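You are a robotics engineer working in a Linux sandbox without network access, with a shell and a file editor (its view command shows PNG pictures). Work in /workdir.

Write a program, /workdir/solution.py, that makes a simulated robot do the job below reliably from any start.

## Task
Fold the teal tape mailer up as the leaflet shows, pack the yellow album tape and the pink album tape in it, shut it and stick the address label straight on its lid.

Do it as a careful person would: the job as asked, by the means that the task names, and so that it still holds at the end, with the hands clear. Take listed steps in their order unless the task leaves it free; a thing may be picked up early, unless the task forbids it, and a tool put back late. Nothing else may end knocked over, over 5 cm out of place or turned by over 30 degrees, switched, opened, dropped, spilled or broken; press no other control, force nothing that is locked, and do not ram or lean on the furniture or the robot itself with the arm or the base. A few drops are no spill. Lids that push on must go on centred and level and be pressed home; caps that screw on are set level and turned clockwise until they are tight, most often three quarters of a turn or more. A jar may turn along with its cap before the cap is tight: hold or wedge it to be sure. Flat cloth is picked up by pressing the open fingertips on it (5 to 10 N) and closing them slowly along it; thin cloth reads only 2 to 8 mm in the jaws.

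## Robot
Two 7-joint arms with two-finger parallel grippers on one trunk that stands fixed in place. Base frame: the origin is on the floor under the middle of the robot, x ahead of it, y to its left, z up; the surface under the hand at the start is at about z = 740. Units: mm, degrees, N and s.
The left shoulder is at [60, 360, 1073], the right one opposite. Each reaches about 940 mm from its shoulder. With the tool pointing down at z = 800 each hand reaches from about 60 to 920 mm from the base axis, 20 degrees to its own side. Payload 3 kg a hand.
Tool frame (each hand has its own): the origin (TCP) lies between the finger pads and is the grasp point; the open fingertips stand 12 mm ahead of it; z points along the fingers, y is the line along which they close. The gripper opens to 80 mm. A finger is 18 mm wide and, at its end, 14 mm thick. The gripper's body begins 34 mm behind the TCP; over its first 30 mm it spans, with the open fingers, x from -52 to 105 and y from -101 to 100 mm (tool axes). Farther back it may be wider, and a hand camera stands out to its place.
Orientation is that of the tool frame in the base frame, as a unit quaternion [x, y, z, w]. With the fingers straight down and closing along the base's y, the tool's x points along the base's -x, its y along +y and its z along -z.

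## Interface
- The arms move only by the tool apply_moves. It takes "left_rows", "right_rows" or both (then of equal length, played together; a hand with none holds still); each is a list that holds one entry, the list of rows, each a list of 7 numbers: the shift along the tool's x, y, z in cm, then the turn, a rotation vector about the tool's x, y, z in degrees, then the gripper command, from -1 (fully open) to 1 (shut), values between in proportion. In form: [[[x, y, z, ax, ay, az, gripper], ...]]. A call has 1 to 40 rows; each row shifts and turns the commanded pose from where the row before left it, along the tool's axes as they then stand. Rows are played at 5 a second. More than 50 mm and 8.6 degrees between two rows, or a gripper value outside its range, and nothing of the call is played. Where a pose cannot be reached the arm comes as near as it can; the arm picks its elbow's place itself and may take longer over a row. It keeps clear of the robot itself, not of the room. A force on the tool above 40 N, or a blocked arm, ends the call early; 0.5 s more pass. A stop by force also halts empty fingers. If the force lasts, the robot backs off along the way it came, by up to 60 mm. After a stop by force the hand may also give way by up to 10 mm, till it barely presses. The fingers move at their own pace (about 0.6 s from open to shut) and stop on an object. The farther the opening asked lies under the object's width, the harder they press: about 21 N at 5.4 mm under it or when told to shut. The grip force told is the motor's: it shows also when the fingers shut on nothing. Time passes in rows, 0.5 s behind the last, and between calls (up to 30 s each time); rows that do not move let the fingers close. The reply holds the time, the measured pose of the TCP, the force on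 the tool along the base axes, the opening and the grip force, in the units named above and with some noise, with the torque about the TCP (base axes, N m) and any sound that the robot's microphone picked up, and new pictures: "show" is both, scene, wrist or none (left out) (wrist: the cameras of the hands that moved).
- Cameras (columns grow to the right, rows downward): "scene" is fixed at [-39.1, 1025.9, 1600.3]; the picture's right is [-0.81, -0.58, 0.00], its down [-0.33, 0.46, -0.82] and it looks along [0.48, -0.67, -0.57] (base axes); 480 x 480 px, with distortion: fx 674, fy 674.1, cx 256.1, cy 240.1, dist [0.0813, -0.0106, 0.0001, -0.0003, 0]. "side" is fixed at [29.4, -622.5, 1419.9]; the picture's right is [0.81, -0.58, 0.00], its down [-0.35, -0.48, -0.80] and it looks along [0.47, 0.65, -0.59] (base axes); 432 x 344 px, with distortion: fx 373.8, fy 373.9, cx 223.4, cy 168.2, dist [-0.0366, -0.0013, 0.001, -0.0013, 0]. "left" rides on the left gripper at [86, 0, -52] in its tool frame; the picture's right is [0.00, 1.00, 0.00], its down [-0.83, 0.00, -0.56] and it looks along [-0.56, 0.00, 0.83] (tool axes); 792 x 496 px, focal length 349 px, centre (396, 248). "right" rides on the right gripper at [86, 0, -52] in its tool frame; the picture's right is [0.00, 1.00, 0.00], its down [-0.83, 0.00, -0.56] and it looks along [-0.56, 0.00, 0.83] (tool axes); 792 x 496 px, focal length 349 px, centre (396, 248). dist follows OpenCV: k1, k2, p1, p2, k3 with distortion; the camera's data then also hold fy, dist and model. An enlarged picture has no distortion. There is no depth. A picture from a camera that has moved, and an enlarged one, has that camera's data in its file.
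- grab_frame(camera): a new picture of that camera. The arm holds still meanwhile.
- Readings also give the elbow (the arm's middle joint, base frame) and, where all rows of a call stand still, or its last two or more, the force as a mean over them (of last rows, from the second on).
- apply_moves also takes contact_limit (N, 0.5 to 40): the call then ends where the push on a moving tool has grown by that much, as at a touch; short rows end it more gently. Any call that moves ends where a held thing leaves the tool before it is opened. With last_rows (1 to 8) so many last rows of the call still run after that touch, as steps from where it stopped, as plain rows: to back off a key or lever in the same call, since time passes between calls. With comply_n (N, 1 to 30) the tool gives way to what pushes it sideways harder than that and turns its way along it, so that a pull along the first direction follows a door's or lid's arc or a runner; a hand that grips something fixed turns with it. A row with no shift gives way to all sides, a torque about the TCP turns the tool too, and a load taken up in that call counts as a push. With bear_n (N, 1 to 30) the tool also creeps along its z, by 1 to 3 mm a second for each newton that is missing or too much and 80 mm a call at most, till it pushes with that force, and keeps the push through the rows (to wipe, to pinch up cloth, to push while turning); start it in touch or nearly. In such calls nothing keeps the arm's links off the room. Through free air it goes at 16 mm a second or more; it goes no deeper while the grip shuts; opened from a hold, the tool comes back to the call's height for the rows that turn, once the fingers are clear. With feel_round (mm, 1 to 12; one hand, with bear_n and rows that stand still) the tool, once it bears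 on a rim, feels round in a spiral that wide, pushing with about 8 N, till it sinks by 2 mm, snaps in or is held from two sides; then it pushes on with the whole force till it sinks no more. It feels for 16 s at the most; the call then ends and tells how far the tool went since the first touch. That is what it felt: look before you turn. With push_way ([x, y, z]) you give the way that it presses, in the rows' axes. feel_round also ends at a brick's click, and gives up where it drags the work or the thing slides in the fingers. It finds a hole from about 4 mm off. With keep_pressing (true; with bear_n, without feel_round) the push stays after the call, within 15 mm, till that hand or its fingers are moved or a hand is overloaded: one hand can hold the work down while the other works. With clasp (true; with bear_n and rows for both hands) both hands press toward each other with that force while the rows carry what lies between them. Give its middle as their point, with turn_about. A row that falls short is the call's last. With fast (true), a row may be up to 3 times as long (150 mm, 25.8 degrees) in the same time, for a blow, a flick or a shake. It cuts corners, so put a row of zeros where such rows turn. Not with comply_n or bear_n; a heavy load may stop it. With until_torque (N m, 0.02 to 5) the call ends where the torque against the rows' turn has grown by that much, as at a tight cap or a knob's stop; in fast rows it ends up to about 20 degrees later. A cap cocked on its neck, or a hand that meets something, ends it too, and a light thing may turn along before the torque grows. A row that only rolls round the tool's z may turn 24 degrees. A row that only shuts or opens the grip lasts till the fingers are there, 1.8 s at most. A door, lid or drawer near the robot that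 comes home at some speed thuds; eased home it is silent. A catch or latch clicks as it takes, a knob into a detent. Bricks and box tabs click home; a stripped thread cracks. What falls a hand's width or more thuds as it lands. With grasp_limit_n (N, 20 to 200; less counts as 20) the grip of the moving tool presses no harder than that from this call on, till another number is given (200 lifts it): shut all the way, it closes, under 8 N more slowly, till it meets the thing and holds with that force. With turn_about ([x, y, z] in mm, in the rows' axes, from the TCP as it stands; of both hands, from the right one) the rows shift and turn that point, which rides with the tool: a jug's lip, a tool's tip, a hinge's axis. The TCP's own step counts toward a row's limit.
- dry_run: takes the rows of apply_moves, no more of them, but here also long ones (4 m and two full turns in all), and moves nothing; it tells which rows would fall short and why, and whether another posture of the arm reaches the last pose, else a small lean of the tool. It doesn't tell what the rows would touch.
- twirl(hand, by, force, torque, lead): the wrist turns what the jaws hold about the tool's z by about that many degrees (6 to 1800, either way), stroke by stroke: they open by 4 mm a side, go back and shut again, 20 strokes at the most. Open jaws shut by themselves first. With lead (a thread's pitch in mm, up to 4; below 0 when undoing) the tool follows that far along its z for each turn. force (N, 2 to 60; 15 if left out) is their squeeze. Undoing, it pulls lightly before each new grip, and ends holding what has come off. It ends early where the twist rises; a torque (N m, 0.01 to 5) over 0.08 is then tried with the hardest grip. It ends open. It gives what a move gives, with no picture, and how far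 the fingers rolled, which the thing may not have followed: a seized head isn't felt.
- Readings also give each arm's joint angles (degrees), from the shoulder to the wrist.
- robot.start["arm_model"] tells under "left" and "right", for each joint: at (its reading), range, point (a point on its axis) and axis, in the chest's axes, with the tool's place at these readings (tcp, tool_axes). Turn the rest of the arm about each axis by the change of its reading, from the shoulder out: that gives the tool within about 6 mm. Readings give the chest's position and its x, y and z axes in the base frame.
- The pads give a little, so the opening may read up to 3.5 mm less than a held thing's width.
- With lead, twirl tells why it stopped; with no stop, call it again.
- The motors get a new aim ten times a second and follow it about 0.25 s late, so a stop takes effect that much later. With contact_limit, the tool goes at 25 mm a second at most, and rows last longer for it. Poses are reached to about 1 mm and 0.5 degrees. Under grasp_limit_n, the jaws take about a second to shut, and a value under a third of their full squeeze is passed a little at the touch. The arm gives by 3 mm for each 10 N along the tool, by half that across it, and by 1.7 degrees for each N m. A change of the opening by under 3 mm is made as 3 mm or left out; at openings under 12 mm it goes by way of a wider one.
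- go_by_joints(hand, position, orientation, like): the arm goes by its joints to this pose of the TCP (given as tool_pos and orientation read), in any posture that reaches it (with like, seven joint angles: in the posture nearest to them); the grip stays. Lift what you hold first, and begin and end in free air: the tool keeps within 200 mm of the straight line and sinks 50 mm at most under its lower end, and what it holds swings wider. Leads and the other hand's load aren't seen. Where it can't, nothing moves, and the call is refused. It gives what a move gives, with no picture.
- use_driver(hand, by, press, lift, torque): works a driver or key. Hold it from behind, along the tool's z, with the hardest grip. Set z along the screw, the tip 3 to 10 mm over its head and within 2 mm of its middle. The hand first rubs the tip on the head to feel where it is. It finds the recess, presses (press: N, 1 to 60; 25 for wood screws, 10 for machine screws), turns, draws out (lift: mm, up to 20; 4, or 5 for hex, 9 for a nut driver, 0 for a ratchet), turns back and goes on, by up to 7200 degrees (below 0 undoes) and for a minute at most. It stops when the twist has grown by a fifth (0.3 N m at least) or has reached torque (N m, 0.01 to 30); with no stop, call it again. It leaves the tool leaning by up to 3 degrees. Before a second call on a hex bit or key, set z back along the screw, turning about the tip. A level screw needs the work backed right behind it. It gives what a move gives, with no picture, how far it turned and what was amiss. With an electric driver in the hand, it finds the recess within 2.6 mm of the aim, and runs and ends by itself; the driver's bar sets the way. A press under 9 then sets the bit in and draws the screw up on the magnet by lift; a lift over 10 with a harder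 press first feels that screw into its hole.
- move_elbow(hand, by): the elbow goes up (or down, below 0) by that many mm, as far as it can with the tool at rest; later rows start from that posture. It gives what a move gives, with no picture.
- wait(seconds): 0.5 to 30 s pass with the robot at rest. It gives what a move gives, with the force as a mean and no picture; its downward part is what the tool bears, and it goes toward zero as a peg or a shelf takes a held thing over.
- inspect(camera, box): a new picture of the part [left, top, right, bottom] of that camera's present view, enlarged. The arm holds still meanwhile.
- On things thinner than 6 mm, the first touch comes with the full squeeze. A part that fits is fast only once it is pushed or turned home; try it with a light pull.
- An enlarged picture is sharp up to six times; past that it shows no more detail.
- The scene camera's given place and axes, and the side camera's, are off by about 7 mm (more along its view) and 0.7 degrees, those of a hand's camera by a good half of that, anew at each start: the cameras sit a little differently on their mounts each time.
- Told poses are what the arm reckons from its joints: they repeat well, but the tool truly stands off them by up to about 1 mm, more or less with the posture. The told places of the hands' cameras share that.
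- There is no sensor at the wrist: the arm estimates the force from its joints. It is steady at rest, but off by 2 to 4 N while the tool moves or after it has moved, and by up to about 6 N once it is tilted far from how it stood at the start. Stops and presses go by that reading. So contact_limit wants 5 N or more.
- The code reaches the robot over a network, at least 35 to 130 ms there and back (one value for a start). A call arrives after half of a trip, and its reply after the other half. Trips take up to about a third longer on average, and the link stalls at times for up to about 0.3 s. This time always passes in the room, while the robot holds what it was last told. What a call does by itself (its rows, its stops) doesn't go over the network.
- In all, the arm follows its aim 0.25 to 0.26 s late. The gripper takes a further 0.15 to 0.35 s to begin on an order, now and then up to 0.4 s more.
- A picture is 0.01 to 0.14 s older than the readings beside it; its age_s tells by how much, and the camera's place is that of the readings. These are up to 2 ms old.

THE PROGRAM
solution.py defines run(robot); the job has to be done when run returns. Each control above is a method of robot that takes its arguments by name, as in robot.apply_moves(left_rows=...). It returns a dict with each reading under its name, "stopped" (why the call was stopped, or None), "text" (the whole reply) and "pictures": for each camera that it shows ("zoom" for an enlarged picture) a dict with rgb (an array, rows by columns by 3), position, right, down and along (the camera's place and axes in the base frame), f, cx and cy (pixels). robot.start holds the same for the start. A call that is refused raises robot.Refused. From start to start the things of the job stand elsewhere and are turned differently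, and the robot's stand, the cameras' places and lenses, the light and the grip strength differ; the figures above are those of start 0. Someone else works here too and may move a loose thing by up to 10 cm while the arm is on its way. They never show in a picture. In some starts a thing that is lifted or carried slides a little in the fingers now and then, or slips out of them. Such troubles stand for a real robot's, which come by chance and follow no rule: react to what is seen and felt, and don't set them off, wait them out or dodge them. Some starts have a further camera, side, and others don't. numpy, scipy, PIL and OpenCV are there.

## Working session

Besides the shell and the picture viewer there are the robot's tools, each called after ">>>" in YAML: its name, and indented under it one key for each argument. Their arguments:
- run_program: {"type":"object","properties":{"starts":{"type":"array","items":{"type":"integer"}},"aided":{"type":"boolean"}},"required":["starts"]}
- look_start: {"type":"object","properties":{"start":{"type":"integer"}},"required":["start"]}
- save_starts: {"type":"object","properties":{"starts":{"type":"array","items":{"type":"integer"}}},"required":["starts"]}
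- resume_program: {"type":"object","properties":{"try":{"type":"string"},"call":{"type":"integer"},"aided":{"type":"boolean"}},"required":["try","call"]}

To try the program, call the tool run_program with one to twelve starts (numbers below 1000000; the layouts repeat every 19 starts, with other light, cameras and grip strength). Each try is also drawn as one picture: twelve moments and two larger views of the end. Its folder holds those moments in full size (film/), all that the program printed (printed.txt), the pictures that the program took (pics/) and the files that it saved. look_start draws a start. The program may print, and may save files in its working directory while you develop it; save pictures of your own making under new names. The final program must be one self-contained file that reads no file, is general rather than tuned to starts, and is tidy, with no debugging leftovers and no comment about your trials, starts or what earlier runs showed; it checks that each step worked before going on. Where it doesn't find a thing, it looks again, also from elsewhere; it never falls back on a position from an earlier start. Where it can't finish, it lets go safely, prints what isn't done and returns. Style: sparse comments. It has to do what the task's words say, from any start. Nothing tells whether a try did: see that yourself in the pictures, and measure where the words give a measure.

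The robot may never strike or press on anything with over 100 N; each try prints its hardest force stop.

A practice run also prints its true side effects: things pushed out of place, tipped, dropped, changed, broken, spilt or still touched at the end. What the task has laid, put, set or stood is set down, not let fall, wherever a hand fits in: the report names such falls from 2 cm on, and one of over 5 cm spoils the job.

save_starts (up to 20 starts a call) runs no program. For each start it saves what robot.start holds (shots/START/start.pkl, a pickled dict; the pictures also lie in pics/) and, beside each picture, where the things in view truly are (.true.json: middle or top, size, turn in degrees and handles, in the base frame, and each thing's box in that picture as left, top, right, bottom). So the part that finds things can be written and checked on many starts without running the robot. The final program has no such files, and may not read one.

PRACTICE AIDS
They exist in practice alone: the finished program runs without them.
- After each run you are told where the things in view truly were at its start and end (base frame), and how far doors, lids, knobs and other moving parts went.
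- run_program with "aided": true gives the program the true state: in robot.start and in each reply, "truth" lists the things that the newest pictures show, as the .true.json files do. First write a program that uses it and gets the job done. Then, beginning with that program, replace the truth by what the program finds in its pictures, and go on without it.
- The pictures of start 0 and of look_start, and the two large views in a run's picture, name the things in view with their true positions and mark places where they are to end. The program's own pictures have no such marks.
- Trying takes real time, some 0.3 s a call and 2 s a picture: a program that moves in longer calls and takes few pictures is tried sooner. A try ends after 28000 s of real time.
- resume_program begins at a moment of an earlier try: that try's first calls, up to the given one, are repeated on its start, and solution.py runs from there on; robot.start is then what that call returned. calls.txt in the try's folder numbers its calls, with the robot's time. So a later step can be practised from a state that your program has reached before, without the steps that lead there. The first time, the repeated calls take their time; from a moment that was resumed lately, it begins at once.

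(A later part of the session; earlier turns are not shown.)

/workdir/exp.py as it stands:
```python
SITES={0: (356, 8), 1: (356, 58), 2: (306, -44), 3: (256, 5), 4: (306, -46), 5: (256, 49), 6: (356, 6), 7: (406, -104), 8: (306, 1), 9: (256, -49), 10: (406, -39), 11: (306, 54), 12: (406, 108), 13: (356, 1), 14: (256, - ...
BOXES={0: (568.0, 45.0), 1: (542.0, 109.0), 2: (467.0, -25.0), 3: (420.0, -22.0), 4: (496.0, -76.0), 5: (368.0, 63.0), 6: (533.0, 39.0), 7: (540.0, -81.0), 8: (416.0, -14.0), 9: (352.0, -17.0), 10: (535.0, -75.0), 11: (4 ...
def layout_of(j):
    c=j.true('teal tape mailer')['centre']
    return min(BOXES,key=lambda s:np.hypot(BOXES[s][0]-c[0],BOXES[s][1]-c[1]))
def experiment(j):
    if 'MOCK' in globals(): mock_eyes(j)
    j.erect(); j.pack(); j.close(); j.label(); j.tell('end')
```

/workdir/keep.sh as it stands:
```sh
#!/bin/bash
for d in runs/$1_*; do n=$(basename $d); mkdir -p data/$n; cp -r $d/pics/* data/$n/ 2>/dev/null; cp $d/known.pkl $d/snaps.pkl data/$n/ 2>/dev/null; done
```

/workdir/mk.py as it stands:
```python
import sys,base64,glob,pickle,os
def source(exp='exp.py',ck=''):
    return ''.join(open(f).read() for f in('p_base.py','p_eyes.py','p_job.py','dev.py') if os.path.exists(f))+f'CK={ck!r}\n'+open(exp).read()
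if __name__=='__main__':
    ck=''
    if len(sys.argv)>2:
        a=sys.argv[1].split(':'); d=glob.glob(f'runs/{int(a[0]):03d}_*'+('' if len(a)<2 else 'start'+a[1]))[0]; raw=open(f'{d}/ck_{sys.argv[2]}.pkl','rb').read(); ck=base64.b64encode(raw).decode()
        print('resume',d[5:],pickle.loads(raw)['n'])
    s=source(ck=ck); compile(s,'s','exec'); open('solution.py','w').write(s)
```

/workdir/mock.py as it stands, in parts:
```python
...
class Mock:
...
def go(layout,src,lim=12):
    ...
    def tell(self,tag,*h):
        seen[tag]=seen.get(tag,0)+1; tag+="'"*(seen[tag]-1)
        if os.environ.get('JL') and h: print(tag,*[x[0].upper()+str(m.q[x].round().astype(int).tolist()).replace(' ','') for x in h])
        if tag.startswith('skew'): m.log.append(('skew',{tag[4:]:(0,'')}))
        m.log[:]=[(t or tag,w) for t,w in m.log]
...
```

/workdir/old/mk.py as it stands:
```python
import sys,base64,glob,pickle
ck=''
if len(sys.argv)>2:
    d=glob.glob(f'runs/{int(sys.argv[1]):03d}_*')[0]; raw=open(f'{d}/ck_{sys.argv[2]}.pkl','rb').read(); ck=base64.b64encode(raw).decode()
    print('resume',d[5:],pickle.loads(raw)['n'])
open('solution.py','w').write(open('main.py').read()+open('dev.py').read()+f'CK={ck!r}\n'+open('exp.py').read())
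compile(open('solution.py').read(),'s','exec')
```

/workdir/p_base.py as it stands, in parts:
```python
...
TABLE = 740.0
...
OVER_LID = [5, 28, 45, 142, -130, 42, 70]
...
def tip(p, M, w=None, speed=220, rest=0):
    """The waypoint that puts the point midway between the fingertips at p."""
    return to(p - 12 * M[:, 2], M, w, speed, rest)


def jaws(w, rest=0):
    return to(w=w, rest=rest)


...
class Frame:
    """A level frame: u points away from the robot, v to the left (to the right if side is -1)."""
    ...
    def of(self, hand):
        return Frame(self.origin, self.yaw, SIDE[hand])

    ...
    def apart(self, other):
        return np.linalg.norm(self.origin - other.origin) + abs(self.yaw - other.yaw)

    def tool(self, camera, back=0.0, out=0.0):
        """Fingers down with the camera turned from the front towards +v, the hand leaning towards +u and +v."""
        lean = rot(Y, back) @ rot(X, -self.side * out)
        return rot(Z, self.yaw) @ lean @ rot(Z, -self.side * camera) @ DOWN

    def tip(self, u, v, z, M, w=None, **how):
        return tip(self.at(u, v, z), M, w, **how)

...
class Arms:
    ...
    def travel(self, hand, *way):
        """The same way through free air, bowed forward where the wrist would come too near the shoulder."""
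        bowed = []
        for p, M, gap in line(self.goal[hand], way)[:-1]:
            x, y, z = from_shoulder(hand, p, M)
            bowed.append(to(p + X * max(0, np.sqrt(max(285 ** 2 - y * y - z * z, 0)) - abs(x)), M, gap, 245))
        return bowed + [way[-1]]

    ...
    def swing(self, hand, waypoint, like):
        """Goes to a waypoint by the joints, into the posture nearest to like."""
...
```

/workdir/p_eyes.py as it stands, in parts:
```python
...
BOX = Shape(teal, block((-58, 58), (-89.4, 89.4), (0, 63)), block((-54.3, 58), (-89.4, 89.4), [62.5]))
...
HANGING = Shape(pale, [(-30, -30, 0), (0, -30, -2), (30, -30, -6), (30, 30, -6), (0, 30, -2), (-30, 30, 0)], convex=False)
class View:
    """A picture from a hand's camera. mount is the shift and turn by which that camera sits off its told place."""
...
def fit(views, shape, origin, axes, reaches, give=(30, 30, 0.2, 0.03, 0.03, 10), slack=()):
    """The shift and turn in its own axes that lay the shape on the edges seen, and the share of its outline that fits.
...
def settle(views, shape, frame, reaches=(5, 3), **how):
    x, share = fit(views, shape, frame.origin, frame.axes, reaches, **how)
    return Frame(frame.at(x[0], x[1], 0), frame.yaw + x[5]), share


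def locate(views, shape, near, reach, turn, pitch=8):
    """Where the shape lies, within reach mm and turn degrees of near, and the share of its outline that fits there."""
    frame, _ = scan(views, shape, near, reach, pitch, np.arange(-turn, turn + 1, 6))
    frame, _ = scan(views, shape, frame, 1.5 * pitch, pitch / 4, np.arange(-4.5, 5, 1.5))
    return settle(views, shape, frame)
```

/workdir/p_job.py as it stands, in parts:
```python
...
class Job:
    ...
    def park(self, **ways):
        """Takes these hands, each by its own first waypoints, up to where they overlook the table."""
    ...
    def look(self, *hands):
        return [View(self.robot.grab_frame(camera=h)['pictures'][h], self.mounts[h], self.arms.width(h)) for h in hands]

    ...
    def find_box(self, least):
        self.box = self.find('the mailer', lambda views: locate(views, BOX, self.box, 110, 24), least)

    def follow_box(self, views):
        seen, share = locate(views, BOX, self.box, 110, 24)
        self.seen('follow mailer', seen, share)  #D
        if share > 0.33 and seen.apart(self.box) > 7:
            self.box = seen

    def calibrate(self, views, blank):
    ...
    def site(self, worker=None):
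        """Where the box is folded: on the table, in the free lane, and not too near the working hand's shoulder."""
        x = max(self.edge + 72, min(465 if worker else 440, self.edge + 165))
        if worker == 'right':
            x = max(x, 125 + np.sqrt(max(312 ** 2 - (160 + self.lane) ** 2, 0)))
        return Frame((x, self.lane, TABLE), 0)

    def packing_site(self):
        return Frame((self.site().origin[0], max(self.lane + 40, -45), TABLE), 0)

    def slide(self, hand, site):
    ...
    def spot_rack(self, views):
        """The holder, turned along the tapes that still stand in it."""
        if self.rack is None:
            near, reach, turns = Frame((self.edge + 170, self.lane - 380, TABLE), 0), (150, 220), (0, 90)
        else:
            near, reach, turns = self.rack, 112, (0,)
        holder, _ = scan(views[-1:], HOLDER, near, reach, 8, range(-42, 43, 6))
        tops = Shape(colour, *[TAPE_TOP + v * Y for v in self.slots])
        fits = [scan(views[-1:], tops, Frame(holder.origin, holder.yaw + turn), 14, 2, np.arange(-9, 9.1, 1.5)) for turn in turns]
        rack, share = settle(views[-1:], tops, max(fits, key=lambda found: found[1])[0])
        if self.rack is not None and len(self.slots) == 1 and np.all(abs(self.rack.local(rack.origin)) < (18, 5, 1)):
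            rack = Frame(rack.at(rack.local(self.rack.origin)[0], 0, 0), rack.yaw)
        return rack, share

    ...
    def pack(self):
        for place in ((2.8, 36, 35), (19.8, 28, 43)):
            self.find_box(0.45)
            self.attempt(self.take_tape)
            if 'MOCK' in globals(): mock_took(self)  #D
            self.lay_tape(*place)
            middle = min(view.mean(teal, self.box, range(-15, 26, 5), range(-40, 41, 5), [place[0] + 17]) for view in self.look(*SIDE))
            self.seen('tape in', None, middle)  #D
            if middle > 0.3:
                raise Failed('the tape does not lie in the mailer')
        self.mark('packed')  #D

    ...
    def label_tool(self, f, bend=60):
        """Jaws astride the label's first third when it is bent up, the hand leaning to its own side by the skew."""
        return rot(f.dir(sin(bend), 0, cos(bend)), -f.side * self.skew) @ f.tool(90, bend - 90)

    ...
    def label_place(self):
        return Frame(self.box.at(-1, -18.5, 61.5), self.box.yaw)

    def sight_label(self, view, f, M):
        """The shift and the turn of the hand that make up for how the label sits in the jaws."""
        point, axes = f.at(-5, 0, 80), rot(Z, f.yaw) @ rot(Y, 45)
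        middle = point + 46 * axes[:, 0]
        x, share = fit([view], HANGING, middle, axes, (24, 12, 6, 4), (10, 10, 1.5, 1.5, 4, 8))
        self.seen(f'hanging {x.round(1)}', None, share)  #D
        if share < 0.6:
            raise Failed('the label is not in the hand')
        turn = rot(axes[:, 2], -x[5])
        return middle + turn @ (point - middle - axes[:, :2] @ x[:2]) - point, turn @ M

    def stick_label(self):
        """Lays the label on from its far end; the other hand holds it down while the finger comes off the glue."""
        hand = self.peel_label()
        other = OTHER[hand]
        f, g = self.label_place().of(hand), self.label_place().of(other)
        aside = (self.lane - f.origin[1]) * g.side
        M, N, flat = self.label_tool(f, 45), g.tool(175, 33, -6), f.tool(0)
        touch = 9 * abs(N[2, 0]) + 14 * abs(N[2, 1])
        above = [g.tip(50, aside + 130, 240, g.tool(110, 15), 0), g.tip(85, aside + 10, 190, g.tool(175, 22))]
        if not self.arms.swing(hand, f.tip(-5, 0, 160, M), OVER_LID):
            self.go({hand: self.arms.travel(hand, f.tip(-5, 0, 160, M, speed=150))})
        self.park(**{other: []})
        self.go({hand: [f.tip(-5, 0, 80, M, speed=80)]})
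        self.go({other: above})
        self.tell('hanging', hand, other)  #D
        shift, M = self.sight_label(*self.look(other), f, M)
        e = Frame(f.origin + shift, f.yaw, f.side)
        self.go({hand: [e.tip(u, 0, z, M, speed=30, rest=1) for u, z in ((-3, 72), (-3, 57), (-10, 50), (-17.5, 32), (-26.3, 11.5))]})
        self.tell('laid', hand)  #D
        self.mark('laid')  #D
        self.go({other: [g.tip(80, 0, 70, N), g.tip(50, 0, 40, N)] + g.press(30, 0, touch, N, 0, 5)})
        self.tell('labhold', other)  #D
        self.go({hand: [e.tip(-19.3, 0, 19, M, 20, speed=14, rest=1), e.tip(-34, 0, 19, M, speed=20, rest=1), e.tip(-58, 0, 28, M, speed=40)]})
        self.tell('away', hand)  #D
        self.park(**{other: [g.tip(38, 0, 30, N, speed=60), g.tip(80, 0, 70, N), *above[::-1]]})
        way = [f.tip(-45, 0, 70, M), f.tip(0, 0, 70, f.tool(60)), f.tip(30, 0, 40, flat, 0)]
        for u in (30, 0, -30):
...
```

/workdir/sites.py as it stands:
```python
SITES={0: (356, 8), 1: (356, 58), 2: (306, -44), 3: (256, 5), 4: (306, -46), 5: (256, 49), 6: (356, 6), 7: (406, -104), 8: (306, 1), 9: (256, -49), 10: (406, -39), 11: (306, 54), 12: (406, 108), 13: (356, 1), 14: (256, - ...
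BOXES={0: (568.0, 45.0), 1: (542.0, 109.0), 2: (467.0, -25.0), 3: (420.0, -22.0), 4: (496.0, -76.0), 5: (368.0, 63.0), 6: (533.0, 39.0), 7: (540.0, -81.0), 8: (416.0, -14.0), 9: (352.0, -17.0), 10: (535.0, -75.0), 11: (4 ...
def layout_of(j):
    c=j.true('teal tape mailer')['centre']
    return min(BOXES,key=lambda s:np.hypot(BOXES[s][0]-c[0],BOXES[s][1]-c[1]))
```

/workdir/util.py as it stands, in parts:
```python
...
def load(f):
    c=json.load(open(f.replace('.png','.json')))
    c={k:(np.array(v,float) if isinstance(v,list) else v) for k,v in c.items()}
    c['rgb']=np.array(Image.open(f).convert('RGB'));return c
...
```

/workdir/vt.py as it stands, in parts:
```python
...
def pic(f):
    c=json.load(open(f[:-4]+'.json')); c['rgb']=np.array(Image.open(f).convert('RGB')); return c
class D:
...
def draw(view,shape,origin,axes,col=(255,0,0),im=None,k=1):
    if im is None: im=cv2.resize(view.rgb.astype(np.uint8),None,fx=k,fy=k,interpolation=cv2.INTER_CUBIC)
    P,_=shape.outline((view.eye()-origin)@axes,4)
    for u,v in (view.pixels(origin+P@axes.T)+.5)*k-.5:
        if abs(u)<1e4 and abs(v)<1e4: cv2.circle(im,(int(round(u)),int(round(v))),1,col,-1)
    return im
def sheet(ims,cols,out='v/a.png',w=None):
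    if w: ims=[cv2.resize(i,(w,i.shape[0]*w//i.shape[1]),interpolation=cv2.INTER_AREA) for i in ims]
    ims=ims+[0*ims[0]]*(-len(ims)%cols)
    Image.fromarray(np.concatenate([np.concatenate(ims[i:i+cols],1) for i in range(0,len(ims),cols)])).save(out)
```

>>> run_program:
  starts: [53,36,51,50]
  aided: true

```text
start 53: the program ran to its end; ended at 341 s after 135 calls; force stops 0; side effects: none; picture: runs/082_start53/film.png
truly, at the start (base frame, mm): teal tape mailer middle [386.0, -57.0, 741.0], turned -97.0 degrees; yellow album tape middle [417.0, -445.0, 783.0], turned 135.0 degrees; teal tape mailer inside top [390.0, -57.0, 743.0], turned -97.0 degrees; pink album tape middle [367.0, -494.0, 783.0], turned 135.0 degrees; address label middle [274.0, 281.0, 815.0], turned -69.0 degrees; pickup leaflet middle [626.0, -470.0, 873.0], turned 90.0 degrees; teal tape mailer left lid wing middle [570.0, 21.0, 741.0], turned to 0.0 degrees (shut 90.0, open 0.0); tape holder middle [392.0, -470.0, 751.0], turned 135.0 degrees; power tube middle [435.0, -607.0, 794.0], turned -90.0 degrees; blue pole magnet middle [765.0, 28.0, 759.0], turned 90.0 degrees; blue pole magnet middle [765.0, 55.0, 759.0], turned 90.0 degrees; red pole magnet middle [765.0, 1.0, 759.0], turned 90.0 degrees; teal tape mailer tuck flap middle [639.0, -88.0, 741.0], turned to -0.0 degrees (shut 90.0, open 0.0); teal tape mailer lid middle [558.0, -78.0, 741.0], turned to -0.0 degrees (shut 90.0, open 0.0); red pole magnet middle [765.0, 82.0, 759.0], turned 90.0 degrees; teal tape mailer left back ear middle [485.0, 42.0, 741.0], turned to 0.0 degrees (shut 90.0, open 0.0)
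truly, at the end (base frame, mm): teal tape mailer middle [373.0, -44.0, 741.0], turned -90.0 degrees; yellow album tape middle [369.0, -45.0, 751.0], turned 90.0 degrees; teal tape mailer inside top [377.0, -44.0, 743.0], turned -90.0 degrees; pink album tape middle [369.0, -44.0, 768.0], turned 90.0 degrees; address label middle [274.0, 281.0, 815.0], turned -69.0 degrees; teal tape mailer left front ear middle [341.0, 41.0, 771.0], turned to 89.5 degrees (shut 90.0, open 0.0); teal tape mailer left wall top middle [373.0, 41.0, 803.0], turned to 86.6 degrees (shut 90.0, open 0.0); teal tape mailer left inner wall middle [373.0, 37.0, 773.0], turned to 92.7 degrees (shut 90.0, open 0.0); teal tape mailer left outer wall middle [373.0, 44.0, 772.0], turned to 89.5 degrees (shut 90.0, open 0.0); teal tape mailer front wall middle [316.0, -44.0, 772.0], turned to 89.3 degrees (shut 90.0, open 0.0); teal tape mailer right lid wing middle [414.0, -136.0, 858.0], turned to 47.4 degrees (shut 90.0, open 0.0); teal tape mailer left back ear middle [405.0, 41.0, 771.0], turned to 89.5 degrees (shut 90.0, open 0.0); teal tape mailer tuck flap middle [430.0, -44.0, 939.0], turned to 0.6 degrees (shut 90.0, open 0.0); teal tape mailer left lid wing middle [431.0, 55.0, 858.0], turned to -1.3 degrees (shut 90.0, open 0.0); teal tape mailer right wall top middle [373.0, -129.0, 803.0], turned to 81.3 degrees (shut 90.0, open 0.0); teal tape mailer back wall middle [430.0, -44.0, 772.0], turned to 89.5 degrees (shut 90.0, open 0.0)
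truly, parts that move: teal tape mailer left lid wing turns from 90 (shut) to 0 (open) degrees: 0 at the start, -7.6 to 1.4 on the way, -1.3 at the end; teal tape mailer tuck flap turns from 90 (shut) to 0 (open) degrees: -0 at the start, -0 to 7.9 on the way, 0.6 at the end; teal tape mailer lid turns from 90 (shut) to 0 (open) degrees: -0 at the start, -2.3 to 10.1 on the way, 0 at the end; teal tape mailer left back ear turns from 90 (shut) to 0 (open) degrees: 0 at the start, 0 to 132.4 on the way, 89.5 at the end; teal tape mailer right inner wall turns from 90 (shut) to 0 (open) degrees: 0 at the start, 0 to 119.5 on the way, 98 at the end; teal tape mailer right wall top turns from 90 (shut) to 0 (open) degrees: 0 at the start, 0 to 81.4 on the way, 81.3 at the end; teal tape mailer right outer wall turns from 90 (shut) to 0 (open) degrees: -0 at the start, -0.7 to 100.6 on the way, 89.6 at the end; teal tape mailer right back ear turns from 90 (shut) to 0 (open) degrees: 0 at the start, -0.2 to 132 on the way, 89.5 at the end
FAILED a hand did not get to its place
fail t339 L(-57,56,45.1) F(-0,-0,-1) w3.0 R(31,-117,176.6) F(-2,2,2) w20.0 box(-0,1,2) y0 t0 liw=93 lwt=87 rlw=47 rwt=81 ~P(-4,1,29)y90t0 ~Y(-4,0,12)y90t0

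start 36: the program ran to its end; ended at 491 s after 233 calls; force stops 0; side effects: none; picture: runs/082_start36/film.png
truly, at the start (base frame, mm): teal tape mailer middle [496.0, 36.0, 741.0], turned -82.0 degrees; yellow album tape middle [452.0, -258.0, 783.0], turned -153.0 degrees; teal tape mailer inside top [500.0, 36.0, 743.0], turned -82.0 degrees; pink album tape middle [484.0, -320.0, 783.0], turned -153.0 degrees; address label middle [428.0, 400.0, 815.0], turned -96.0 degrees; pickup leaflet middle [726.0, -320.0, 873.0], turned 90.0 degrees; teal tape mailer left back ear middle [566.0, 156.0, 741.0], turned to 0.0 degrees (shut 90.0, open 0.0); mailer leaflet middle [708.0, 422.0, 873.0], turned -85.0 degrees; tape holder middle [468.0, -289.0, 751.0], turned -153.0 degrees; teal tape mailer left inner wall middle [471.0, 220.0, 741.0], turned to 0.0 degrees (shut 90.0, open 0.0); teal tape mailer left lid wing middle [654.0, 158.0, 741.0], turned to 0.0 degrees (shut 90.0, open 0.0); teal tape mailer left wall top middle [476.0, 187.0, 741.0], turned to 0.0 degrees (shut 90.0, open 0.0); teal tape mailer right inner wall middle [521.0, -149.0, 741.0], turned to 0.0 degrees (shut 90.0, open 0.0); label feeder middle [466.0, 396.0, 777.0], turned -96.0 degrees; teal tape mailer left outer wall middle [480.0, 154.0, 741.0], turned to -0.0 degrees (shut 90.0, open 0.0); power tube middle [535.0, -457.0, 794.0], turned -90.0 degrees
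truly, at the end (base frame, mm): teal tape mailer middle [437.0, 21.0, 741.0], turned -89.0 degrees; yellow album tape middle [435.0, 14.0, 751.0], turned -90.0 degrees; pink album tape middle [444.0, 8.0, 768.0], turned -90.0 degrees; address label middle [441.0, 4.0, 802.0], turned -89.0 degrees; teal tape mailer right wall top middle [438.0, -64.0, 803.0], turned to 80.1 degrees (shut 90.0, open 0.0); label feeder middle [466.0, 396.0, 777.0], turned -96.0 degrees; teal tape mailer right outer wall middle [438.0, -68.0, 772.0], turned to 89.6 degrees (shut 90.0, open 0.0); teal tape mailer right lid wing middle [439.0, -54.0, 778.0], turned to 96.9 degrees (shut 90.0, open 0.0); teal tape mailer right inner wall middle [438.0, -61.0, 774.0], turned to 99.2 degrees (shut 90.0, open 0.0); teal tape mailer left wall top middle [436.0, 106.0, 803.0], turned to 85.5 degrees (shut 90.0, open 0.0); teal tape mailer right back ear middle [469.0, -64.0, 770.0], turned to 89.5 degrees (shut 90.0, open 0.0); teal tape mailer lid middle [438.0, 21.0, 800.0], turned to 91.5 degrees (shut 90.0, open 0.0); tape holder middle [468.0, -289.0, 751.0], turned -153.0 degrees; teal tape mailer left outer wall middle [436.0, 109.0, 772.0], turned to 89.6 degrees (shut 90.0, open 0.0); teal tape mailer left front ear middle [404.0, 106.0, 771.0], turned to 89.5 degrees (shut 90.0, open 0.0); teal tape mailer left lid wing middle [437.0, 95.0, 778.0], turned to 97.0 degrees (shut 90.0, open 0.0)
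truly, parts that move: teal tape mailer left back ear turns from 90 (shut) to 0 (open) degrees: 0 at the start, 0 to 130.1 on the way, 89.5 at the end; teal tape mailer left inner wall turns from 90 (shut) to 0 (open) degrees: 0 at the start, 0 to 111.6 on the way, 93.8 at the end; teal tape mailer left lid wing turns from 90 (shut) to 0 (open) degrees: 0 at the start, -7.9 to 167.2 on the way, 97 at the end; teal tape mailer left wall top turns from 90 (shut) to 0 (open) degrees: 0 at the start, 0 to 98.9 on the way, 85.5 at the end; teal tape mailer right inner wall turns from 90 (shut) to 0 (open) degrees: 0 at the start, 0 to 119.4 on the way, 99.2 at the end; teal tape mailer left outer wall turns from 90 (shut) to 0 (open) degrees: -0 at the start, -0 to 90.4 on the way, 89.6 at the end; teal tape mailer left front ear turns from 90 (shut) to 0 (open) degrees: -0 at the start, -1 to 153 on the way, 89.5 at the end; teal tape mailer right front ear turns from 90 (shut) to 0 (open) degrees: -0 at the start, -0 to 143.8 on the way, 89.5 at the end
end t491 box(1,-1,1) y0 t0 lid=92 lwt=86 riw=99 rlw=97 rwt=80 ~A(5,-18,62)y-90t2 ~P(8,-14,28)y-91t180 ~Y(-1,-8,11)y-91t180

start 51: the program ran to its end; ended at 487 s after 221 calls; force stops 0; side effects: none; picture: runs/082_start51/film.png
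truly, at the start (base frame, mm): teal tape mailer middle [436.0, 10.0, 741.0], turned -91.0 degrees; yellow album tape middle [579.0, -417.0, 783.0], turned 18.0 degrees; teal tape mailer inside top [440.0, 10.0, 743.0], turned -91.0 degrees; pink album tape middle [557.0, -350.0, 783.0], turned 18.0 degrees; address label middle [460.0, 348.0, 815.0], turned -95.0 degrees; power tube middle [585.0, -507.0, 794.0], turned -90.0 degrees; preamp tube middle [520.0, -507.0, 780.0], turned -90.0 degrees; tape holder middle [568.0, -384.0, 751.0], turned 18.0 degrees; rectifier tube middle [585.0, -565.0, 788.0], turned -90.0 degrees; preamp tube middle [520.0, -565.0, 780.0], turned -90.0 degrees; pickup leaflet middle [776.0, -370.0, 873.0], turned 90.0 degrees; tube block middle [540.0, -565.0, 750.0], turned -90.0 degrees; power tube middle [585.0, -623.0, 794.0], turned -90.0 degrees; preamp tube middle [520.0, -623.0, 780.0], turned -90.0 degrees; cartridge fuse middle [478.0, -594.0, 762.0], turned -90.0 degrees; teal tape mailer left back ear middle [523.0, 118.0, 741.0], turned to 0.0 degrees (shut 90.0, open 0.0)
truly, at the end (base frame, mm): teal tape mailer middle [435.0, 0.0, 741.0], turned -90.0 degrees; yellow album tape middle [442.0, 1.0, 751.0], turned 89.0 degrees; teal tape mailer inside top [439.0, 0.0, 743.0], turned -90.0 degrees; pink album tape middle [446.0, 1.0, 768.0], turned 89.0 degrees; address label middle [438.0, -19.0, 802.0], turned -90.0 degrees; teal tape mailer left wall top middle [435.0, 85.0, 803.0], turned to 88.6 degrees (shut 90.0, open 0.0); teal tape mailer right wall top middle [435.0, -85.0, 803.0], turned to 81.2 degrees (shut 90.0, open 0.0); label feeder middle [497.0, 344.0, 777.0], turned -95.0 degrees; teal tape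 mailer left outer wall middle [435.0, 89.0, 772.0], turned to 89.5 degrees (shut 90.0, open 0.0); teal tape mailer left front ear middle [403.0, 85.0, 771.0], turned to 89.5 degrees (shut 90.0, open 0.0); teal tape mailer left lid wing middle [436.0, 75.0, 778.0], turned to 96.5 degrees (shut 90.0, open 0.0); teal tape mailer right outer wall middle [435.0, -88.0, 772.0], turned to 89.6 degrees (shut 90.0, open 0.0); teal tape mailer right front ear middle [403.0, -85.0, 771.0], turned to 89.5 degrees (shut 90.0, open 0.0); teal tape mailer left inner wall middle [435.0, 82.0, 773.0], turned to 90.7 degrees (shut 90.0, open 0.0); teal tape mailer right lid wing middle [436.0, -74.0, 778.0], turned to 96.6 degrees (shut 90.0, open 0.0); teal tape mailer right inner wall middle [435.0, -81.0, 774.0], turned to 98.0 degrees (shut 90.0, open 0.0)
truly, parts that move: teal tape mailer left back ear turns from 90 (shut) to 0 (open) degrees: 0 at the start, 0 to 132.1 on the way, 89.5 at the end; teal tape mailer left inner wall turns from 90 (shut) to 0 (open) degrees: 0 at the start, 0 to 111.5 on the way, 90.7 at the end; teal tape mailer right inner wall turns from 90 (shut) to 0 (open) degrees: 0 at the start, 0 to 115 on the way, 98 at the end; teal tape mailer left wall top turns from 90 (shut) to 0 (open) degrees: 0 at the start, 0 to 99.1 on the way, 88.6 at the end; teal tape mailer right wall top turns from 90 (shut) to 0 (open) degrees: 0 at the start, 0 to 81.3 on the way, 81.2 at the end; teal tape mailer left outer wall turns from 90 (shut) to 0 (open) degrees: -0 at the start, -0.1 to 90.4 on the way, 89.5 at the end; teal tape mailer left front ear turns from 90 (shut) to 0 (open) degrees: -0 at the start, -0.5 to 153.6 on the way, 89.5 at the end; teal tape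 mailer right outer wall turns from 90 (shut) to 0 (open) degrees: -0 at the start, -0.8 to 99.7 on the way, 89.6 at the end
end t487 box(2,-0,1) y-0 t0 llw=96 riw=98 rlw=97 rwt=81 ~A(5,-19,62)y-90t2 ~P(13,1,28)y89t0 ~Y(9,1,11)y89t0

start 50: the program ran to its end; ended at 474 s after 200 calls; force stops 0; side effects: none; picture: runs/082_start50/film.png
truly, at the start (base frame, mm): teal tape mailer middle [551.0, 123.0, 741.0], turned -100.0 degrees; yellow album tape middle [571.0, -224.0, 783.0], turned -109.0 degrees; teal tape mailer inside top [554.0, 123.0, 743.0], turned -100.0 degrees; pink album tape middle [637.0, -247.0, 783.0], turned -109.0 degrees; address label middle [545.0, 454.0, 815.0], turned -82.0 degrees; tape holder middle [604.0, -236.0, 751.0], turned -109.0 degrees; teal tape mailer left front ear middle [486.0, 247.0, 741.0], turned to -0.0 degrees (shut 90.0, open 0.0); teal tape mailer left wall top middle [577.0, 274.0, 741.0], turned to 0.0 degrees (shut 90.0, open 0.0); teal tape mailer left inner wall middle [583.0, 307.0, 741.0], turned to 0.0 degrees (shut 90.0, open 0.0); teal tape mailer left outer wall middle [571.0, 240.0, 741.0], turned to -0.0 degrees (shut 90.0, open 0.0); label feeder middle [583.0, 459.0, 777.0], turned -82.0 degrees; pickup leaflet middle [826.0, -270.0, 873.0], turned 90.0 degrees; teal tape mailer right inner wall middle [518.0, -60.0, 741.0], turned to 0.0 degrees (shut 90.0, open 0.0); teal tape mailer right back ear middle [615.0, 0.0, 741.0], turned to 0.0 degrees (shut 90.0, open 0.0); teal tape mailer right wall top middle [524.0, -27.0, 741.0], turned to 0.0 degrees (shut 90.0, open 0.0); teal tape mailer right lid wing middle [703.0, -5.0, 741.0], turned to 0.0 degrees (shut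 90.0, open 0.0)
truly, at the end (base frame, mm): teal tape mailer middle [469.0, 66.0, 741.0], turned -90.0 degrees; yellow album tape middle [476.0, 66.0, 751.0], turned -88.0 degrees; teal tape mailer inside top [473.0, 66.0, 743.0], turned -90.0 degrees; pink album tape middle [482.0, 67.0, 768.0], turned -90.0 degrees; address label middle [471.0, 44.0, 802.0], turned -90.0 degrees; teal tape mailer right wall top middle [469.0, -19.0, 803.0], turned to 80.0 degrees (shut 90.0, open 0.0); teal tape mailer right front ear middle [437.0, -19.0, 771.0], turned to 89.5 degrees (shut 90.0, open 0.0); teal tape mailer right lid wing middle [470.0, -8.0, 778.0], turned to 97.2 degrees (shut 90.0, open 0.0); teal tape mailer right outer wall middle [469.0, -22.0, 772.0], turned to 89.6 degrees (shut 90.0, open 0.0); teal tape mailer right inner wall middle [469.0, -15.0, 774.0], turned to 99.2 degrees (shut 90.0, open 0.0); teal tape mailer right back ear middle [500.0, -19.0, 770.0], turned to 89.5 degrees (shut 90.0, open 0.0); teal tape mailer left wall top middle [469.0, 152.0, 803.0], turned to 82.2 degrees (shut 90.0, open 0.0); teal tape mailer lid middle [469.0, 66.0, 800.0], turned to 91.5 degrees (shut 90.0, open 0.0); teal tape mailer front wall middle [412.0, 66.0, 772.0], turned to 89.3 degrees (shut 90.0, open 0.0); teal tape mailer tuck flap middle [415.0, 66.0, 771.0], turned to 88.1 degrees (shut 90.0, open 0.0); teal tape mailer left front ear middle [437.0, 151.0, 771.0], turned to 89.5 degrees (shut 90.0, open 0.0)
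truly, parts that move: teal tape mailer left front ear turns from 90 (shut) to 0 (open) degrees: -0 at the start, -0 to 152.5 on the way, 89.5 at the end; teal tape mailer left wall top turns from 90 (shut) to 0 (open) degrees: 0 at the start, 0 to 99.1 on the way, 82.2 at the end; teal tape mailer left inner wall turns from 90 (shut) to 0 (open) degrees: 0 at the start, 0 to 119.7 on the way, 97.1 at the end; teal tape mailer left outer wall turns from 90 (shut) to 0 (open) degrees: -0 at the start, -0 to 90.4 on the way, 89.6 at the end; teal tape mailer right inner wall turns from 90 (shut) to 0 (open) degrees: 0 at the start, 0 to 120.4 on the way, 99.2 at the end; teal tape mailer right back ear turns from 90 (shut) to 0 (open) degrees: 0 at the start, -0.1 to 128.8 on the way, 89.5 at the end; teal tape mailer right wall top turns from 90 (shut) to 0 (open) degrees: 0 at the start, 0 to 80.2 on the way, 80 at the end; teal tape mailer right lid wing turns from 90 (shut) to 0 (open) degrees: 0 at the start, -0.7 to 167.5 on the way, 97.2 at the end
end t473 box(1,0,1) y0 t0 lid=92 lwt=82 riw=99 rlw=97 rwt=80 tuck=88 ~A(3,-22,62)y-90t2 ~P(14,1,28)y-90t180 ~Y(8,0,11)y-88t180
```

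```bash
cd /workdir && ./keep.sh 082; for s in 53 36 51 50; do echo == $s; grep -E '^  [>!]|^again' runs/082_start$s/trace.txt | cut -c1-170; done; tail -8 runs/082_start53/trace.txt | cut -c1-220
```

```text
== 53
  > the mat 0.36 (208,520,0)
  > the flat mailer 0.98 (388,-58,-7) err(1.9,-0.8,-0.1)
  > close flat mailer 0.94 (388,-57,-7) err(2.0,-0.2,-0.2)
  > final flat mailer 0.98 (388,-58,-7) err(1.7,-0.8,-0.1)
  > back wall 66 0.97
  > the mailer 0.50 (370,-45,-0) err(2.0,-1.0,-0.1)
  > the holder with the tapes 0.93 (393,-472,135) err(-2.6,1.1,-0.3)
  > close tapes 0.96 (393,-471,135) err(-1.2,0.5,-0.4)
  > follow mailer 0.37 (370,-46,-0) err(1.6,-1.6,-0.0)
  > tape in 0.01
  > the mailer 0.49 (373,-45,-0) err(2.0,-1.1,-0.1)
  > the holder with the tapes 0.98 (392,-471,135)
  > close tapes 1.00 (392,-471,135)
  > follow mailer 0.37 (373,-46,0) err(1.9,-1.8,0.1)
  > tape in -0.10
  > the mailer 0.50 (373,-45,-0) err(2.3,-1.4,-0.0)
  ! 134 right hand short row 16 (row 16: joint 3, 6 at its end (1 is at the shoulder); short by 5.0 mm and 8.0 degrees)
  ! 135 right hand short row 4 (row 4: joint 3, 6 at its end (1 is at the shoulder); short by 8.0 mm and 0.0 degrees)
== 36
  > the mat 0.64 (308,668,0)
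  > the flat mailer 0.99 (496,37,8) err(0.2,0.9,-0.2)
  > close flat mailer 0.83 (496,37,8) err(0.4,0.7,0.0)
  > final flat mailer 0.99 (496,37,8) err(-0.0,0.7,-0.3)
  > back wall 65 0.97
  > the mailer 0.62 (440,91,0) err(0.8,1.1,0.5)
  > the holder with the tapes 1.00 (468,-288,27) err(-0.8,-1.0,0.5)
  > close tapes 0.80 (475,-286,28) err(-8.0,0.2,0.6)
  > follow mailer 0.43 (440,89,0) err(1.4,-0.5,0.2)
  > tape in -0.10
  > the mailer 0.62 (440,91,0) err(0.9,1.0,0.4)
  > the holder with the tapes 1.00 (475,-284,28)
  > close tapes 0.98 (475,-285,27)
  > follow mailer 0.07 (332,113,-7) err(-107.5,22.6,-6.8)
  > tape in -0.10
  > the mailer 0.62 (440,91,0) err(0.9,1.1,0.3)
  > the mailer 0.88 (439,22,0) err(-1.9,0.6,0.4)
  > ajar -0.06
  > the label 1.00 (428,401,-6) err(-0.1,1.5,0.4)
  > close label 0.98 (429,400,-5) err(0.9,0.4,0.6)
  > hanging [-3.5 -1.   1.2 -1.   1.6 -0.8] 1.00
  > the mailer 0.87 (436,22,1) err(-1.4,0.6,-0.5)
  > the label on the lid 0.97 (441,5,1) err(-0.1,0.9,-0.1)
== 51
  > the mat 0.47 (360,616,0)
  > the flat mailer 1.00 (436,10,-1) err(-0.2,-0.2,0.1)
  > close flat mailer 0.92 (436,9,-1) err(-0.1,-1.1,0.2)
  > final flat mailer 0.99 (436,10,-1) err(-0.3,-0.4,0.0)
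  > back wall 66 0.97
  > the mailer 0.62 (440,40,0) err(-0.4,-0.1,0.3)
  > the holder with the tapes 1.00 (568,-384,19) err(-0.3,-0.2,0.6)
  > close tapes 0.99 (567,-383,18) err(-0.9,0.3,0.4)
  > follow mailer 0.45 (440,39,0) err(-0.3,-1.2,0.2)
  > tape in -0.01
  > the mailer 0.62 (440,40,0) err(-0.4,-0.2,0.4)
  > the holder with the tapes 1.00 (567,-384,19)
  > close tapes 1.00 (567,-384,18)
  > follow mailer 0.42 (440,39,0) err(0.0,-1.4,0.2)
  > tape in -0.10
  > the mailer 0.63 (440,40,0) err(-0.3,-0.1,0.3)
  > the mailer 0.88 (437,0,-0) err(-1.6,0.1,-0.1)
  > ajar -0.02
  > the label 0.97 (459,348,-5) err(-0.5,0.2,0.2)
  > close label 0.98 (459,347,-5) err(-0.8,-1.0,0.4)
  > hanging [-3.6  0.7  1.5 -0.8  0.7 -0. ] 1.00
  > the mailer 0.88 (433,0,0) err(-2.0,0.3,0.2)
  > the label on the lid 0.97 (437,-18,1) err(-1.0,0.7,0.6)
== 50
  > the mat 0.56 (404,728,0)
  > the flat mailer 0.99 (550,124,-10) err(-0.9,0.4,-0.1)
  > close flat mailer 0.96 (550,122,-10) err(-1.0,-0.9,-0.3)
  > final flat mailer 0.99 (550,123,-10) err(-0.8,-0.2,-0.2)
  > back wall 65 0.97
  > the mailer 0.76 (472,152,0) err(-0.1,-0.3,0.2)
  > the holder with the tapes 0.98 (602,-236,71) err(1.1,-1.6,-0.1)
  > close tapes 1.00 (604,-236,71) err(0.6,-0.1,0.0)
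  > follow mailer 0.58 (472,151,0) err(-0.2,-0.9,0.2)
  > tape in -0.10
  > the mailer 0.75 (474,151,0) err(1.4,0.4,0.4)
  > the holder with the tapes 0.91 (603,-236,72)
  > close tapes 1.00 (604,-236,71)
  > follow mailer 0.46 (475,151,0) err(2.2,-0.3,0.3)
  > tape in -0.10
  > the mailer 0.76 (474,151,0) err(0.4,0.5,0.4)
  > the mailer 0.84 (472,66,0) err(-0.5,-0.6,0.3)
  > ajar -0.08
  > the label 0.98 (544,453,8) err(-0.8,-0.8,-0.3)
  > close label 0.92 (546,452,7) err(0.5,-2.0,-0.5)
  > hanging [-1.6  3.2  1.6 -0.9  1.9 -0.2] 1.00
  > the mailer 0.86 (468,66,-0) err(-1.5,-0.5,-0.1)
  > the label on the lid 1.00 (470,44,-0) err(-1.3,0.2,-0.1)
[ck packed #127]
  > the mailer 0.50 (373,-45,-0) err(2.3,-1.4,-0.0)
take #131 t322 L(-58,56,45.1) F(1,1,1) w3.0 box(-0,1,2) y0 t0 liw=93 lwt=87 riw=98 ~P(-4,1,29)y90t0 ~Y(-4,0,12)y90t0
wpinch #132 t328 R(57,-114,125.9) F(-2,-0,2) w3.0 box(-0,1,2) y0 t0 liw=93 lwt=87 rwt=81 ~P(-4,0,29)y90t0 ~Y(-4,0,12)y90t0
w90 #133 t333 R(20,-77,126.5) F(1,1,4) w3.0 box(-0,0,2) y0 t0 liw=93 lwt=87 riw=98 rlw=89 rwt=81 ~P(-4,0,29)y90t0 ~Y(-4,0,12)y90t0
  ! 134 right hand short row 16 (row 16: joint 3, 6 at its end (1 is at the shoulder); short by 5.0 mm and 8.0 degrees)
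fail #134 t339 L(-57,56,45.1) F(-0,-0,-1) w3.0 R(31,-117,176.6) F(-2,2,2) w20.0 box(-0,1,2) y0 t0 liw=93 lwt=87 rlw=47 rwt=81 ~P(-4,1,29)y90t0 ~Y(-4,0,12)y90t0
  ! 135 right hand short row 4 (row 4: joint 3, 6 at its end (1 is at the shoulder); short by 8.0 mm and 0.0 degrees)
```

```bash
cd /workdir && for s in 36 51 50; do grep -E '^(hanging|laid|labhold|away|stuck|skew)' runs/082_start$s/trace.txt | sed -E 's/ (l|r)(iw|lw|wt)=[0-9]+//g; s/~[PY][^ ]*//g; s/tuck=88//' | cut -c1-170; done; python3 - <<'E'
import pickle
L=pickle.load(open('runs/082_start53/log.pkl','rb'))
for k,kw,o in L[-14:]: print(k,[round(x) for x in o['right_tool_pos']],[round(x) for x in o['right_joint angles']],[round(x) for x in o['right_elbow']])
import pickle
s=pickle.load(open('shots/15/start.pkl','rb'))
print([j['range'] for j in s['arm_model']['right']['joints']] if 'joints' in s['arm_model']['right'] else s['arm_model']['right'].keys())
E
JL=1 python3 mock.py exp.py 15 | grep -E "^(wpinch|w90|wpre|wing|wsq|woff) "
```

```text
skewr25 #200 t428 R(-19,381,155.5) F(-2,-0,-1) w80.0 box(2,-1,1) y-0 t0 lid=92  
hanging #211 t452 R(-6,-19,141.5) F(2,0,-2) w0.5 L(83,39,251.5) F(2,0,-0) w0.0 box(2,-1,1) y-0 t0 lid=92  ~A(12,-19,119)y-90t51  
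laid #213 t457 R(-24,-17,72.3) F(2,-1,6) w0.5 box(-2,-1,1) y-0 t0 lid=92  ~A(6,-17,73)y-89t2  
labhold #214 t460 L(29,-19,69.1) F(1,3,16) w0.0 box(-3,-1,1) y-0 t0 lid=92  ~A(5,-18,72)y-89t2  
away #215 t463 R(-56,-18,86.5) F(-1,-2,-1) w20.5 box(-3,-1,1) y-0 t0 lid=92  ~A(1,-18,63)y-89t2  
stuck #220 t484 R(-31,-19,72.7) F(1,-1,-2) w0.0 box(-2,-1,1) y1 t0 lid=92  ~A(2,-18,62)y-89t2  
skewr15 #190 t423 R(11,349,154.4) F(0,1,1) w80.0 box(2,-0,1) y0 t0 lid=92  
hanging #201 t447 R(-6,-19,141.8) F(0,1,1) w0.6 L(84,9,251.9) F(1,2,2) w0.0 box(2,-0,1) y0 t0 lid=92  ~A(12,-18,120)y-90t51  
laid #203 t452 R(-25,-19,71.4) F(3,2,5) w0.4 box(-2,1,1) y0 t0 lid=92  ~A(5,-18,73)y-90t5  
labhold #204 t455 L(29,-19,69.6) F(0,5,18) w0.0 box(-3,-0,1) y0 t0 lid=92  ~A(4,-19,72)y-90t2  
away #205 t458 R(-57,-19,87.7) F(1,1,1) w20.3 box(-3,-0,1) y0 t0 lid=92  ~A(-0,-19,62)y-90t2  
stuck #210 t479 R(-31,-18,73.0) F(-0,0,0) w0.0 box(-2,-0,1) y0 t0 lid=92  ~A(1,-19,62)y-90t2  
skewl0 #172 t416 L(64,385,154.8) F(0,-1,-0) w79.8 box(0,1,1) y-0 t0  
hanging #183 t438 L(-6,-18,141.6) F(-0,0,-2) w0.2 R(84,34,251.6) F(-0,0,-2) w0.0 box(0,1,1) y-0 t0 lid=92  ~A(12,-18,118)y-90t51  
laid #185 t442 L(-26,-22,72.5) F(0,-1,-1) w0.2 box(-3,-0,1) y-0 t0 lid=92  ~A(3,-22,72)y-90t5  
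labhold #186 t445 R(29,-19,69.3) F(-3,-2,14) w0.0 box(-3,-0,1) y-0 t0 lid=92  ~A(3,-21,72)y-90t2  
away #187 t448 L(-58,-22,89.0) F(1,-1,-1) w20.2 box(-3,1,1) y-0 t0 lid=91  ~A(-1,-21,62)y-90t2  
stuck #192 t469 L(-31,-18,73.6) F(-0,-0,-1) w0.0 box(-3,-0,1) y-0 t0 lid=92  ~A(-1,-22,62)y-90t2  
apply_moves [367, -496, 816] [-122, 47, 79, 159, -81, 47, -106] [0, -607, 1278]
apply_moves [367, -496, 903] [-138, 52, 103, 162, -64, 58, -114] [-63, -576, 1284]
apply_moves [286, -45, 896] [-82, 9, 145, 160, -87, 42, 49] [105, -336, 1396]
apply_moves [348, -45, 829] [-85, -14, 139, 150, -103, 26, 65] [103, -219, 1365]
apply_moves [359, -45, 816] [-86, -18, 139, 147, -106, 24, 69] [104, -199, 1354]
apply_moves [324, -85, 921] [-80, 26, 122, 160, -59, 38, 2] [147, -444, 1377]
apply_moves [399, -332, 1076] [-114, 43, 127, 139, -24, 91, 31] [48, -549, 1339]
go_by_joints [399, -332, 1076] [-89, 75, 118, 135, -43, 110, 56] [136, -654, 1193]
apply_moves [399, -332, 1076] [-90, 75, 118, 135, -42, 110, 56] [135, -654, 1194]
apply_moves [399, -332, 1076] [-90, 75, 118, 135, -42, 110, 56] [135, -654, 1194]
apply_moves [430, -164, 877] [-80, 82, 82, 151, -83, 55, -23] [196, -655, 1108]
apply_moves [388, -123, 877] [-62, 77, 90, 159, -110, 82, 101] [277, -593, 1145]
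apply_moves [403, -165, 928] [-147, -8, 163, 134, -148, -33, 95] [173, -315, 1376]
apply_moves [402, -166, 929] [-146, -7, 162, 134, -149, -33, 96] [172, -316, 1376]
dict_keys(['at', 'range', 'point', 'axis', 'slides', 'tcp', 'tool_axes'])
wpinch R[-81,87,83,151,-86,61,-22]
w90 R[-62,82,90,160,-112,86,100]
wpre R[-81,87,85,150,-84,65,-23]
wing R[-82,95,64,150,-80,28,-42]
wsq R[-82,95,64,150,-80,28,-42]
woff R[-95,68,109,161,-59,62,-15]
```

```bash
cd /workdir && python3 - <<'E'
from vt import *
o=D('data/082_start36'); S=o.snaps; ims=[]
print([(k,s['line'],s['cam'][0]) for k,s in enumerate(S)][8:])
K=[k for k,s in enumerate(S) if s['line']=='lay_tape']
for k in K[2:4]+[k for k,s in enumerate(S) if s['line']=='stick_label']+[len(S)-1]:
    s=S[k]; v=View(pic(o.files[k]),s['mount'],s['w']); B=Frame(*s['box']); ims.append(draw(v,BOX,B.origin,B.axes))
sheet(ims,2,w=600)
E
```

```text
[(8, 'crease_back_wall', 'l'), (9, 'find', 'l'), (10, 'find', 'r'), (11, 'find', 'l'), (12, 'find', 'r'), (13, 'take_tape', 'r'), (14, 'lay_tape', 'l'), (15, 'lay_tape', 'r'), (16, 'pack', 'l'), (17, 'pack', 'r'), (18, 'find', 'l'), (19, 'find', 'r'), (20, 'find', 'l'), (21, 'find', 'r'), (22, 'take_tape', 'r'), (23, 'lay_tape', 'l'), (24, 'lay_tape', 'r'), (25, 'pack', 'l'), (26, 'pack', 'r'), (27, 'find', 'l'), (28, 'find', 'r'), (29, 'find', 'l'), (30, 'find', 'r'), (31, 'close', 'l'), (32, 'close', 'r'), (33, 'find', 'l'), (34, 'find', 'r'), (35, 'peel_label', 'r'), (36, 'stick_label', 'l'), (37, 'find', 'l'), (38, 'find', 'r'), (39, 'find', 'l'), (40, 'find', 'r')]
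```

View /workdir/v/a.png

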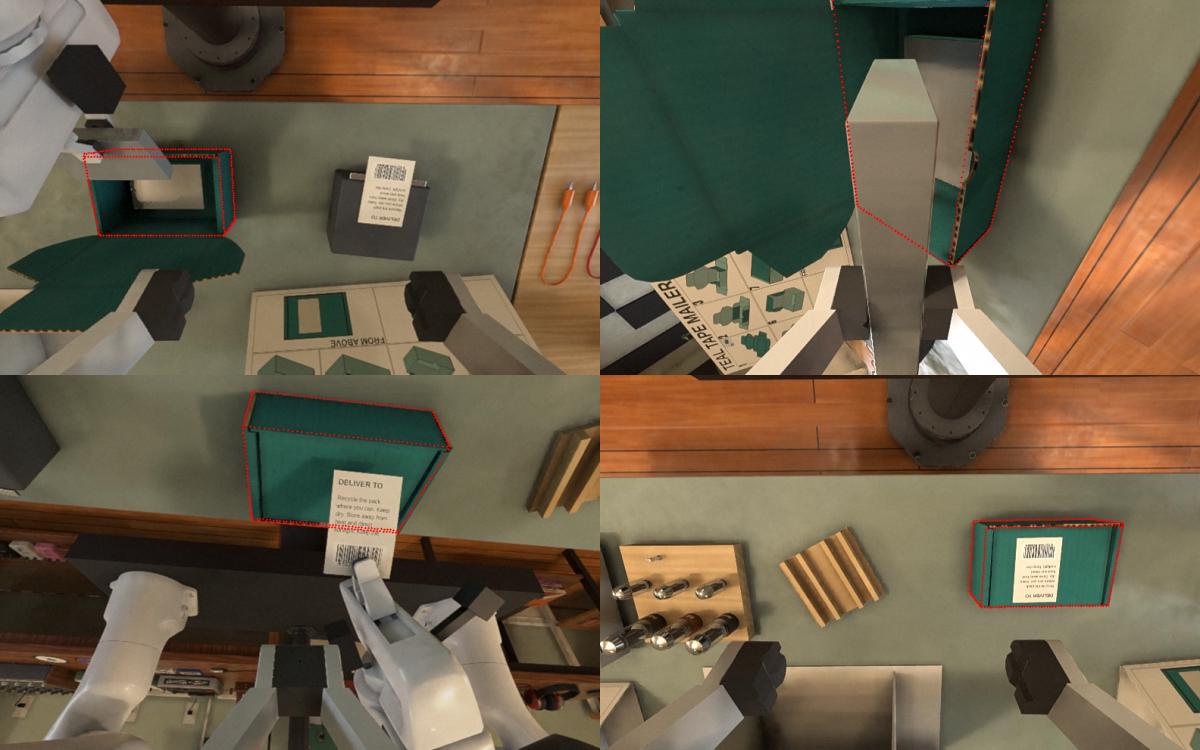

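```bash
cd /workdir && python3 - <<'E'
s=open('p_job.py').read()
def rep(a,b,n=1):
    global s
    assert s.count(a)==n,(a,s.count(a))
    s=s.replace(a,b)
rep('''        return Frame((self.site().origin[0], max(self.lane + 40, -45), TABLE), 0)
''','''        x = self.site().origin[0]
        return Frame((x, max(self.lane + 40, -45, 371 - x), TABLE), 0)
''')
rep('''        seen, share = locate(views, BOX, self.box, 110, 24)
        self.seen('follow mailer', seen, share)  #D
        if share > 0.33 and seen.apart(self.box) > 7:
            self.box = seen
''','''        """True if the box has been moved since it was last found."""
        seen, share = settle(views, BOX, self.box)
        self.seen('follow mailer', seen, share)  #D
        if share > 0.25 and seen.apart(self.box) < 8:
            return False
        seen, share = locate(views, BOX, self.box, 110, 24)
        self.seen('moved mailer', seen, share)  #D
        if share > 0.33:
            self.box = seen
        return share > 0.33
''')
rep("self.rack is not None and len(self.slots) == 1 and np.all","self.rack is not None and np.all")
rep("self.find_box(0.45)","self.find_box(0.4)",2)
rep("middle = point + 46 *","middle = point + 45 *")
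a=s.index("        f, g = self.label_place().of(hand), self.label_place().of(other)"); b=s.index("        self.tell('laid'")
s=s[:a]+'''        f = self.label_place().of(hand)
        first = f.tip(-5, 0, 160, self.label_tool(f, 45), speed=150)
        if not self.arms.swing(hand, first, OVER_LID):
            self.go({hand: self.arms.travel(hand, first)})
        self.park(**{other: []})
        for _ in range(2):
            f, g = self.label_place().of(hand), self.label_place().of(other)
            aside = (self.lane - f.origin[1]) * g.side
            above = [g.tip(50, aside + 130, 240, g.tool(110, 15), 0), g.tip(85, aside + 10, 190, g.tool(175, 22))]
            self.go({hand: [f.tip(-5, 0, 80, self.label_tool(f, 45), speed=80)]})
            self.go({other: above})
            self.tell('hanging', hand, other)  #D
            views = self.look(other)
            if not self.follow_box(views):
                break
        e, M = self.sight_label(views, f)
        N, flat = g.tool(175, 33, -6), f.tool(0)
        touch = 9 * abs(N[2, 0]) + 14 * abs(N[2, 1])
        self.go({hand: [e.tip(u, 0, z, M, speed=30, rest=1) for u, z in ((-4, 72), (-4, 58), (-12.5, 50), (-19, 32), (-26.3, 11.5))]})
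'''+s[b:]
rep('''    def sight_label(self, view, f, M):
        """The shift and the turn of the hand that make up for how the label sits in the jaws."""''','''    def sight_label(self, views, f):
        """The frame to lay the label by, and the tool's axes, that make up for how it sits in the jaws."""''')
rep("fit([view], HANGING","fit(views, HANGING")
rep("        return middle + turn @ (point - middle - axes[:, :2] @ x[:2]) - point, turn @ M\n",
    "        shift = middle + turn @ (point - middle - axes[:, :2] @ x[:2]) - point\n        return Frame(f.origin + shift, f.yaw, f.side), turn @ self.label_tool(f, 45)\n")
open('p_job.py','w').write(s)
E
python3 mk.py; LIM=2 python3 mock.py exp.py 15 14 4 | cut -c1-250
```

```text
turned | nearR  [15:-4]
be' | R:picksup body [15]
in | R:lid body [15 14 4]
out | R:lid body [15 14 4]
skew | r0  [15 14 4]
end | Jr:pickup l6 [15]
```

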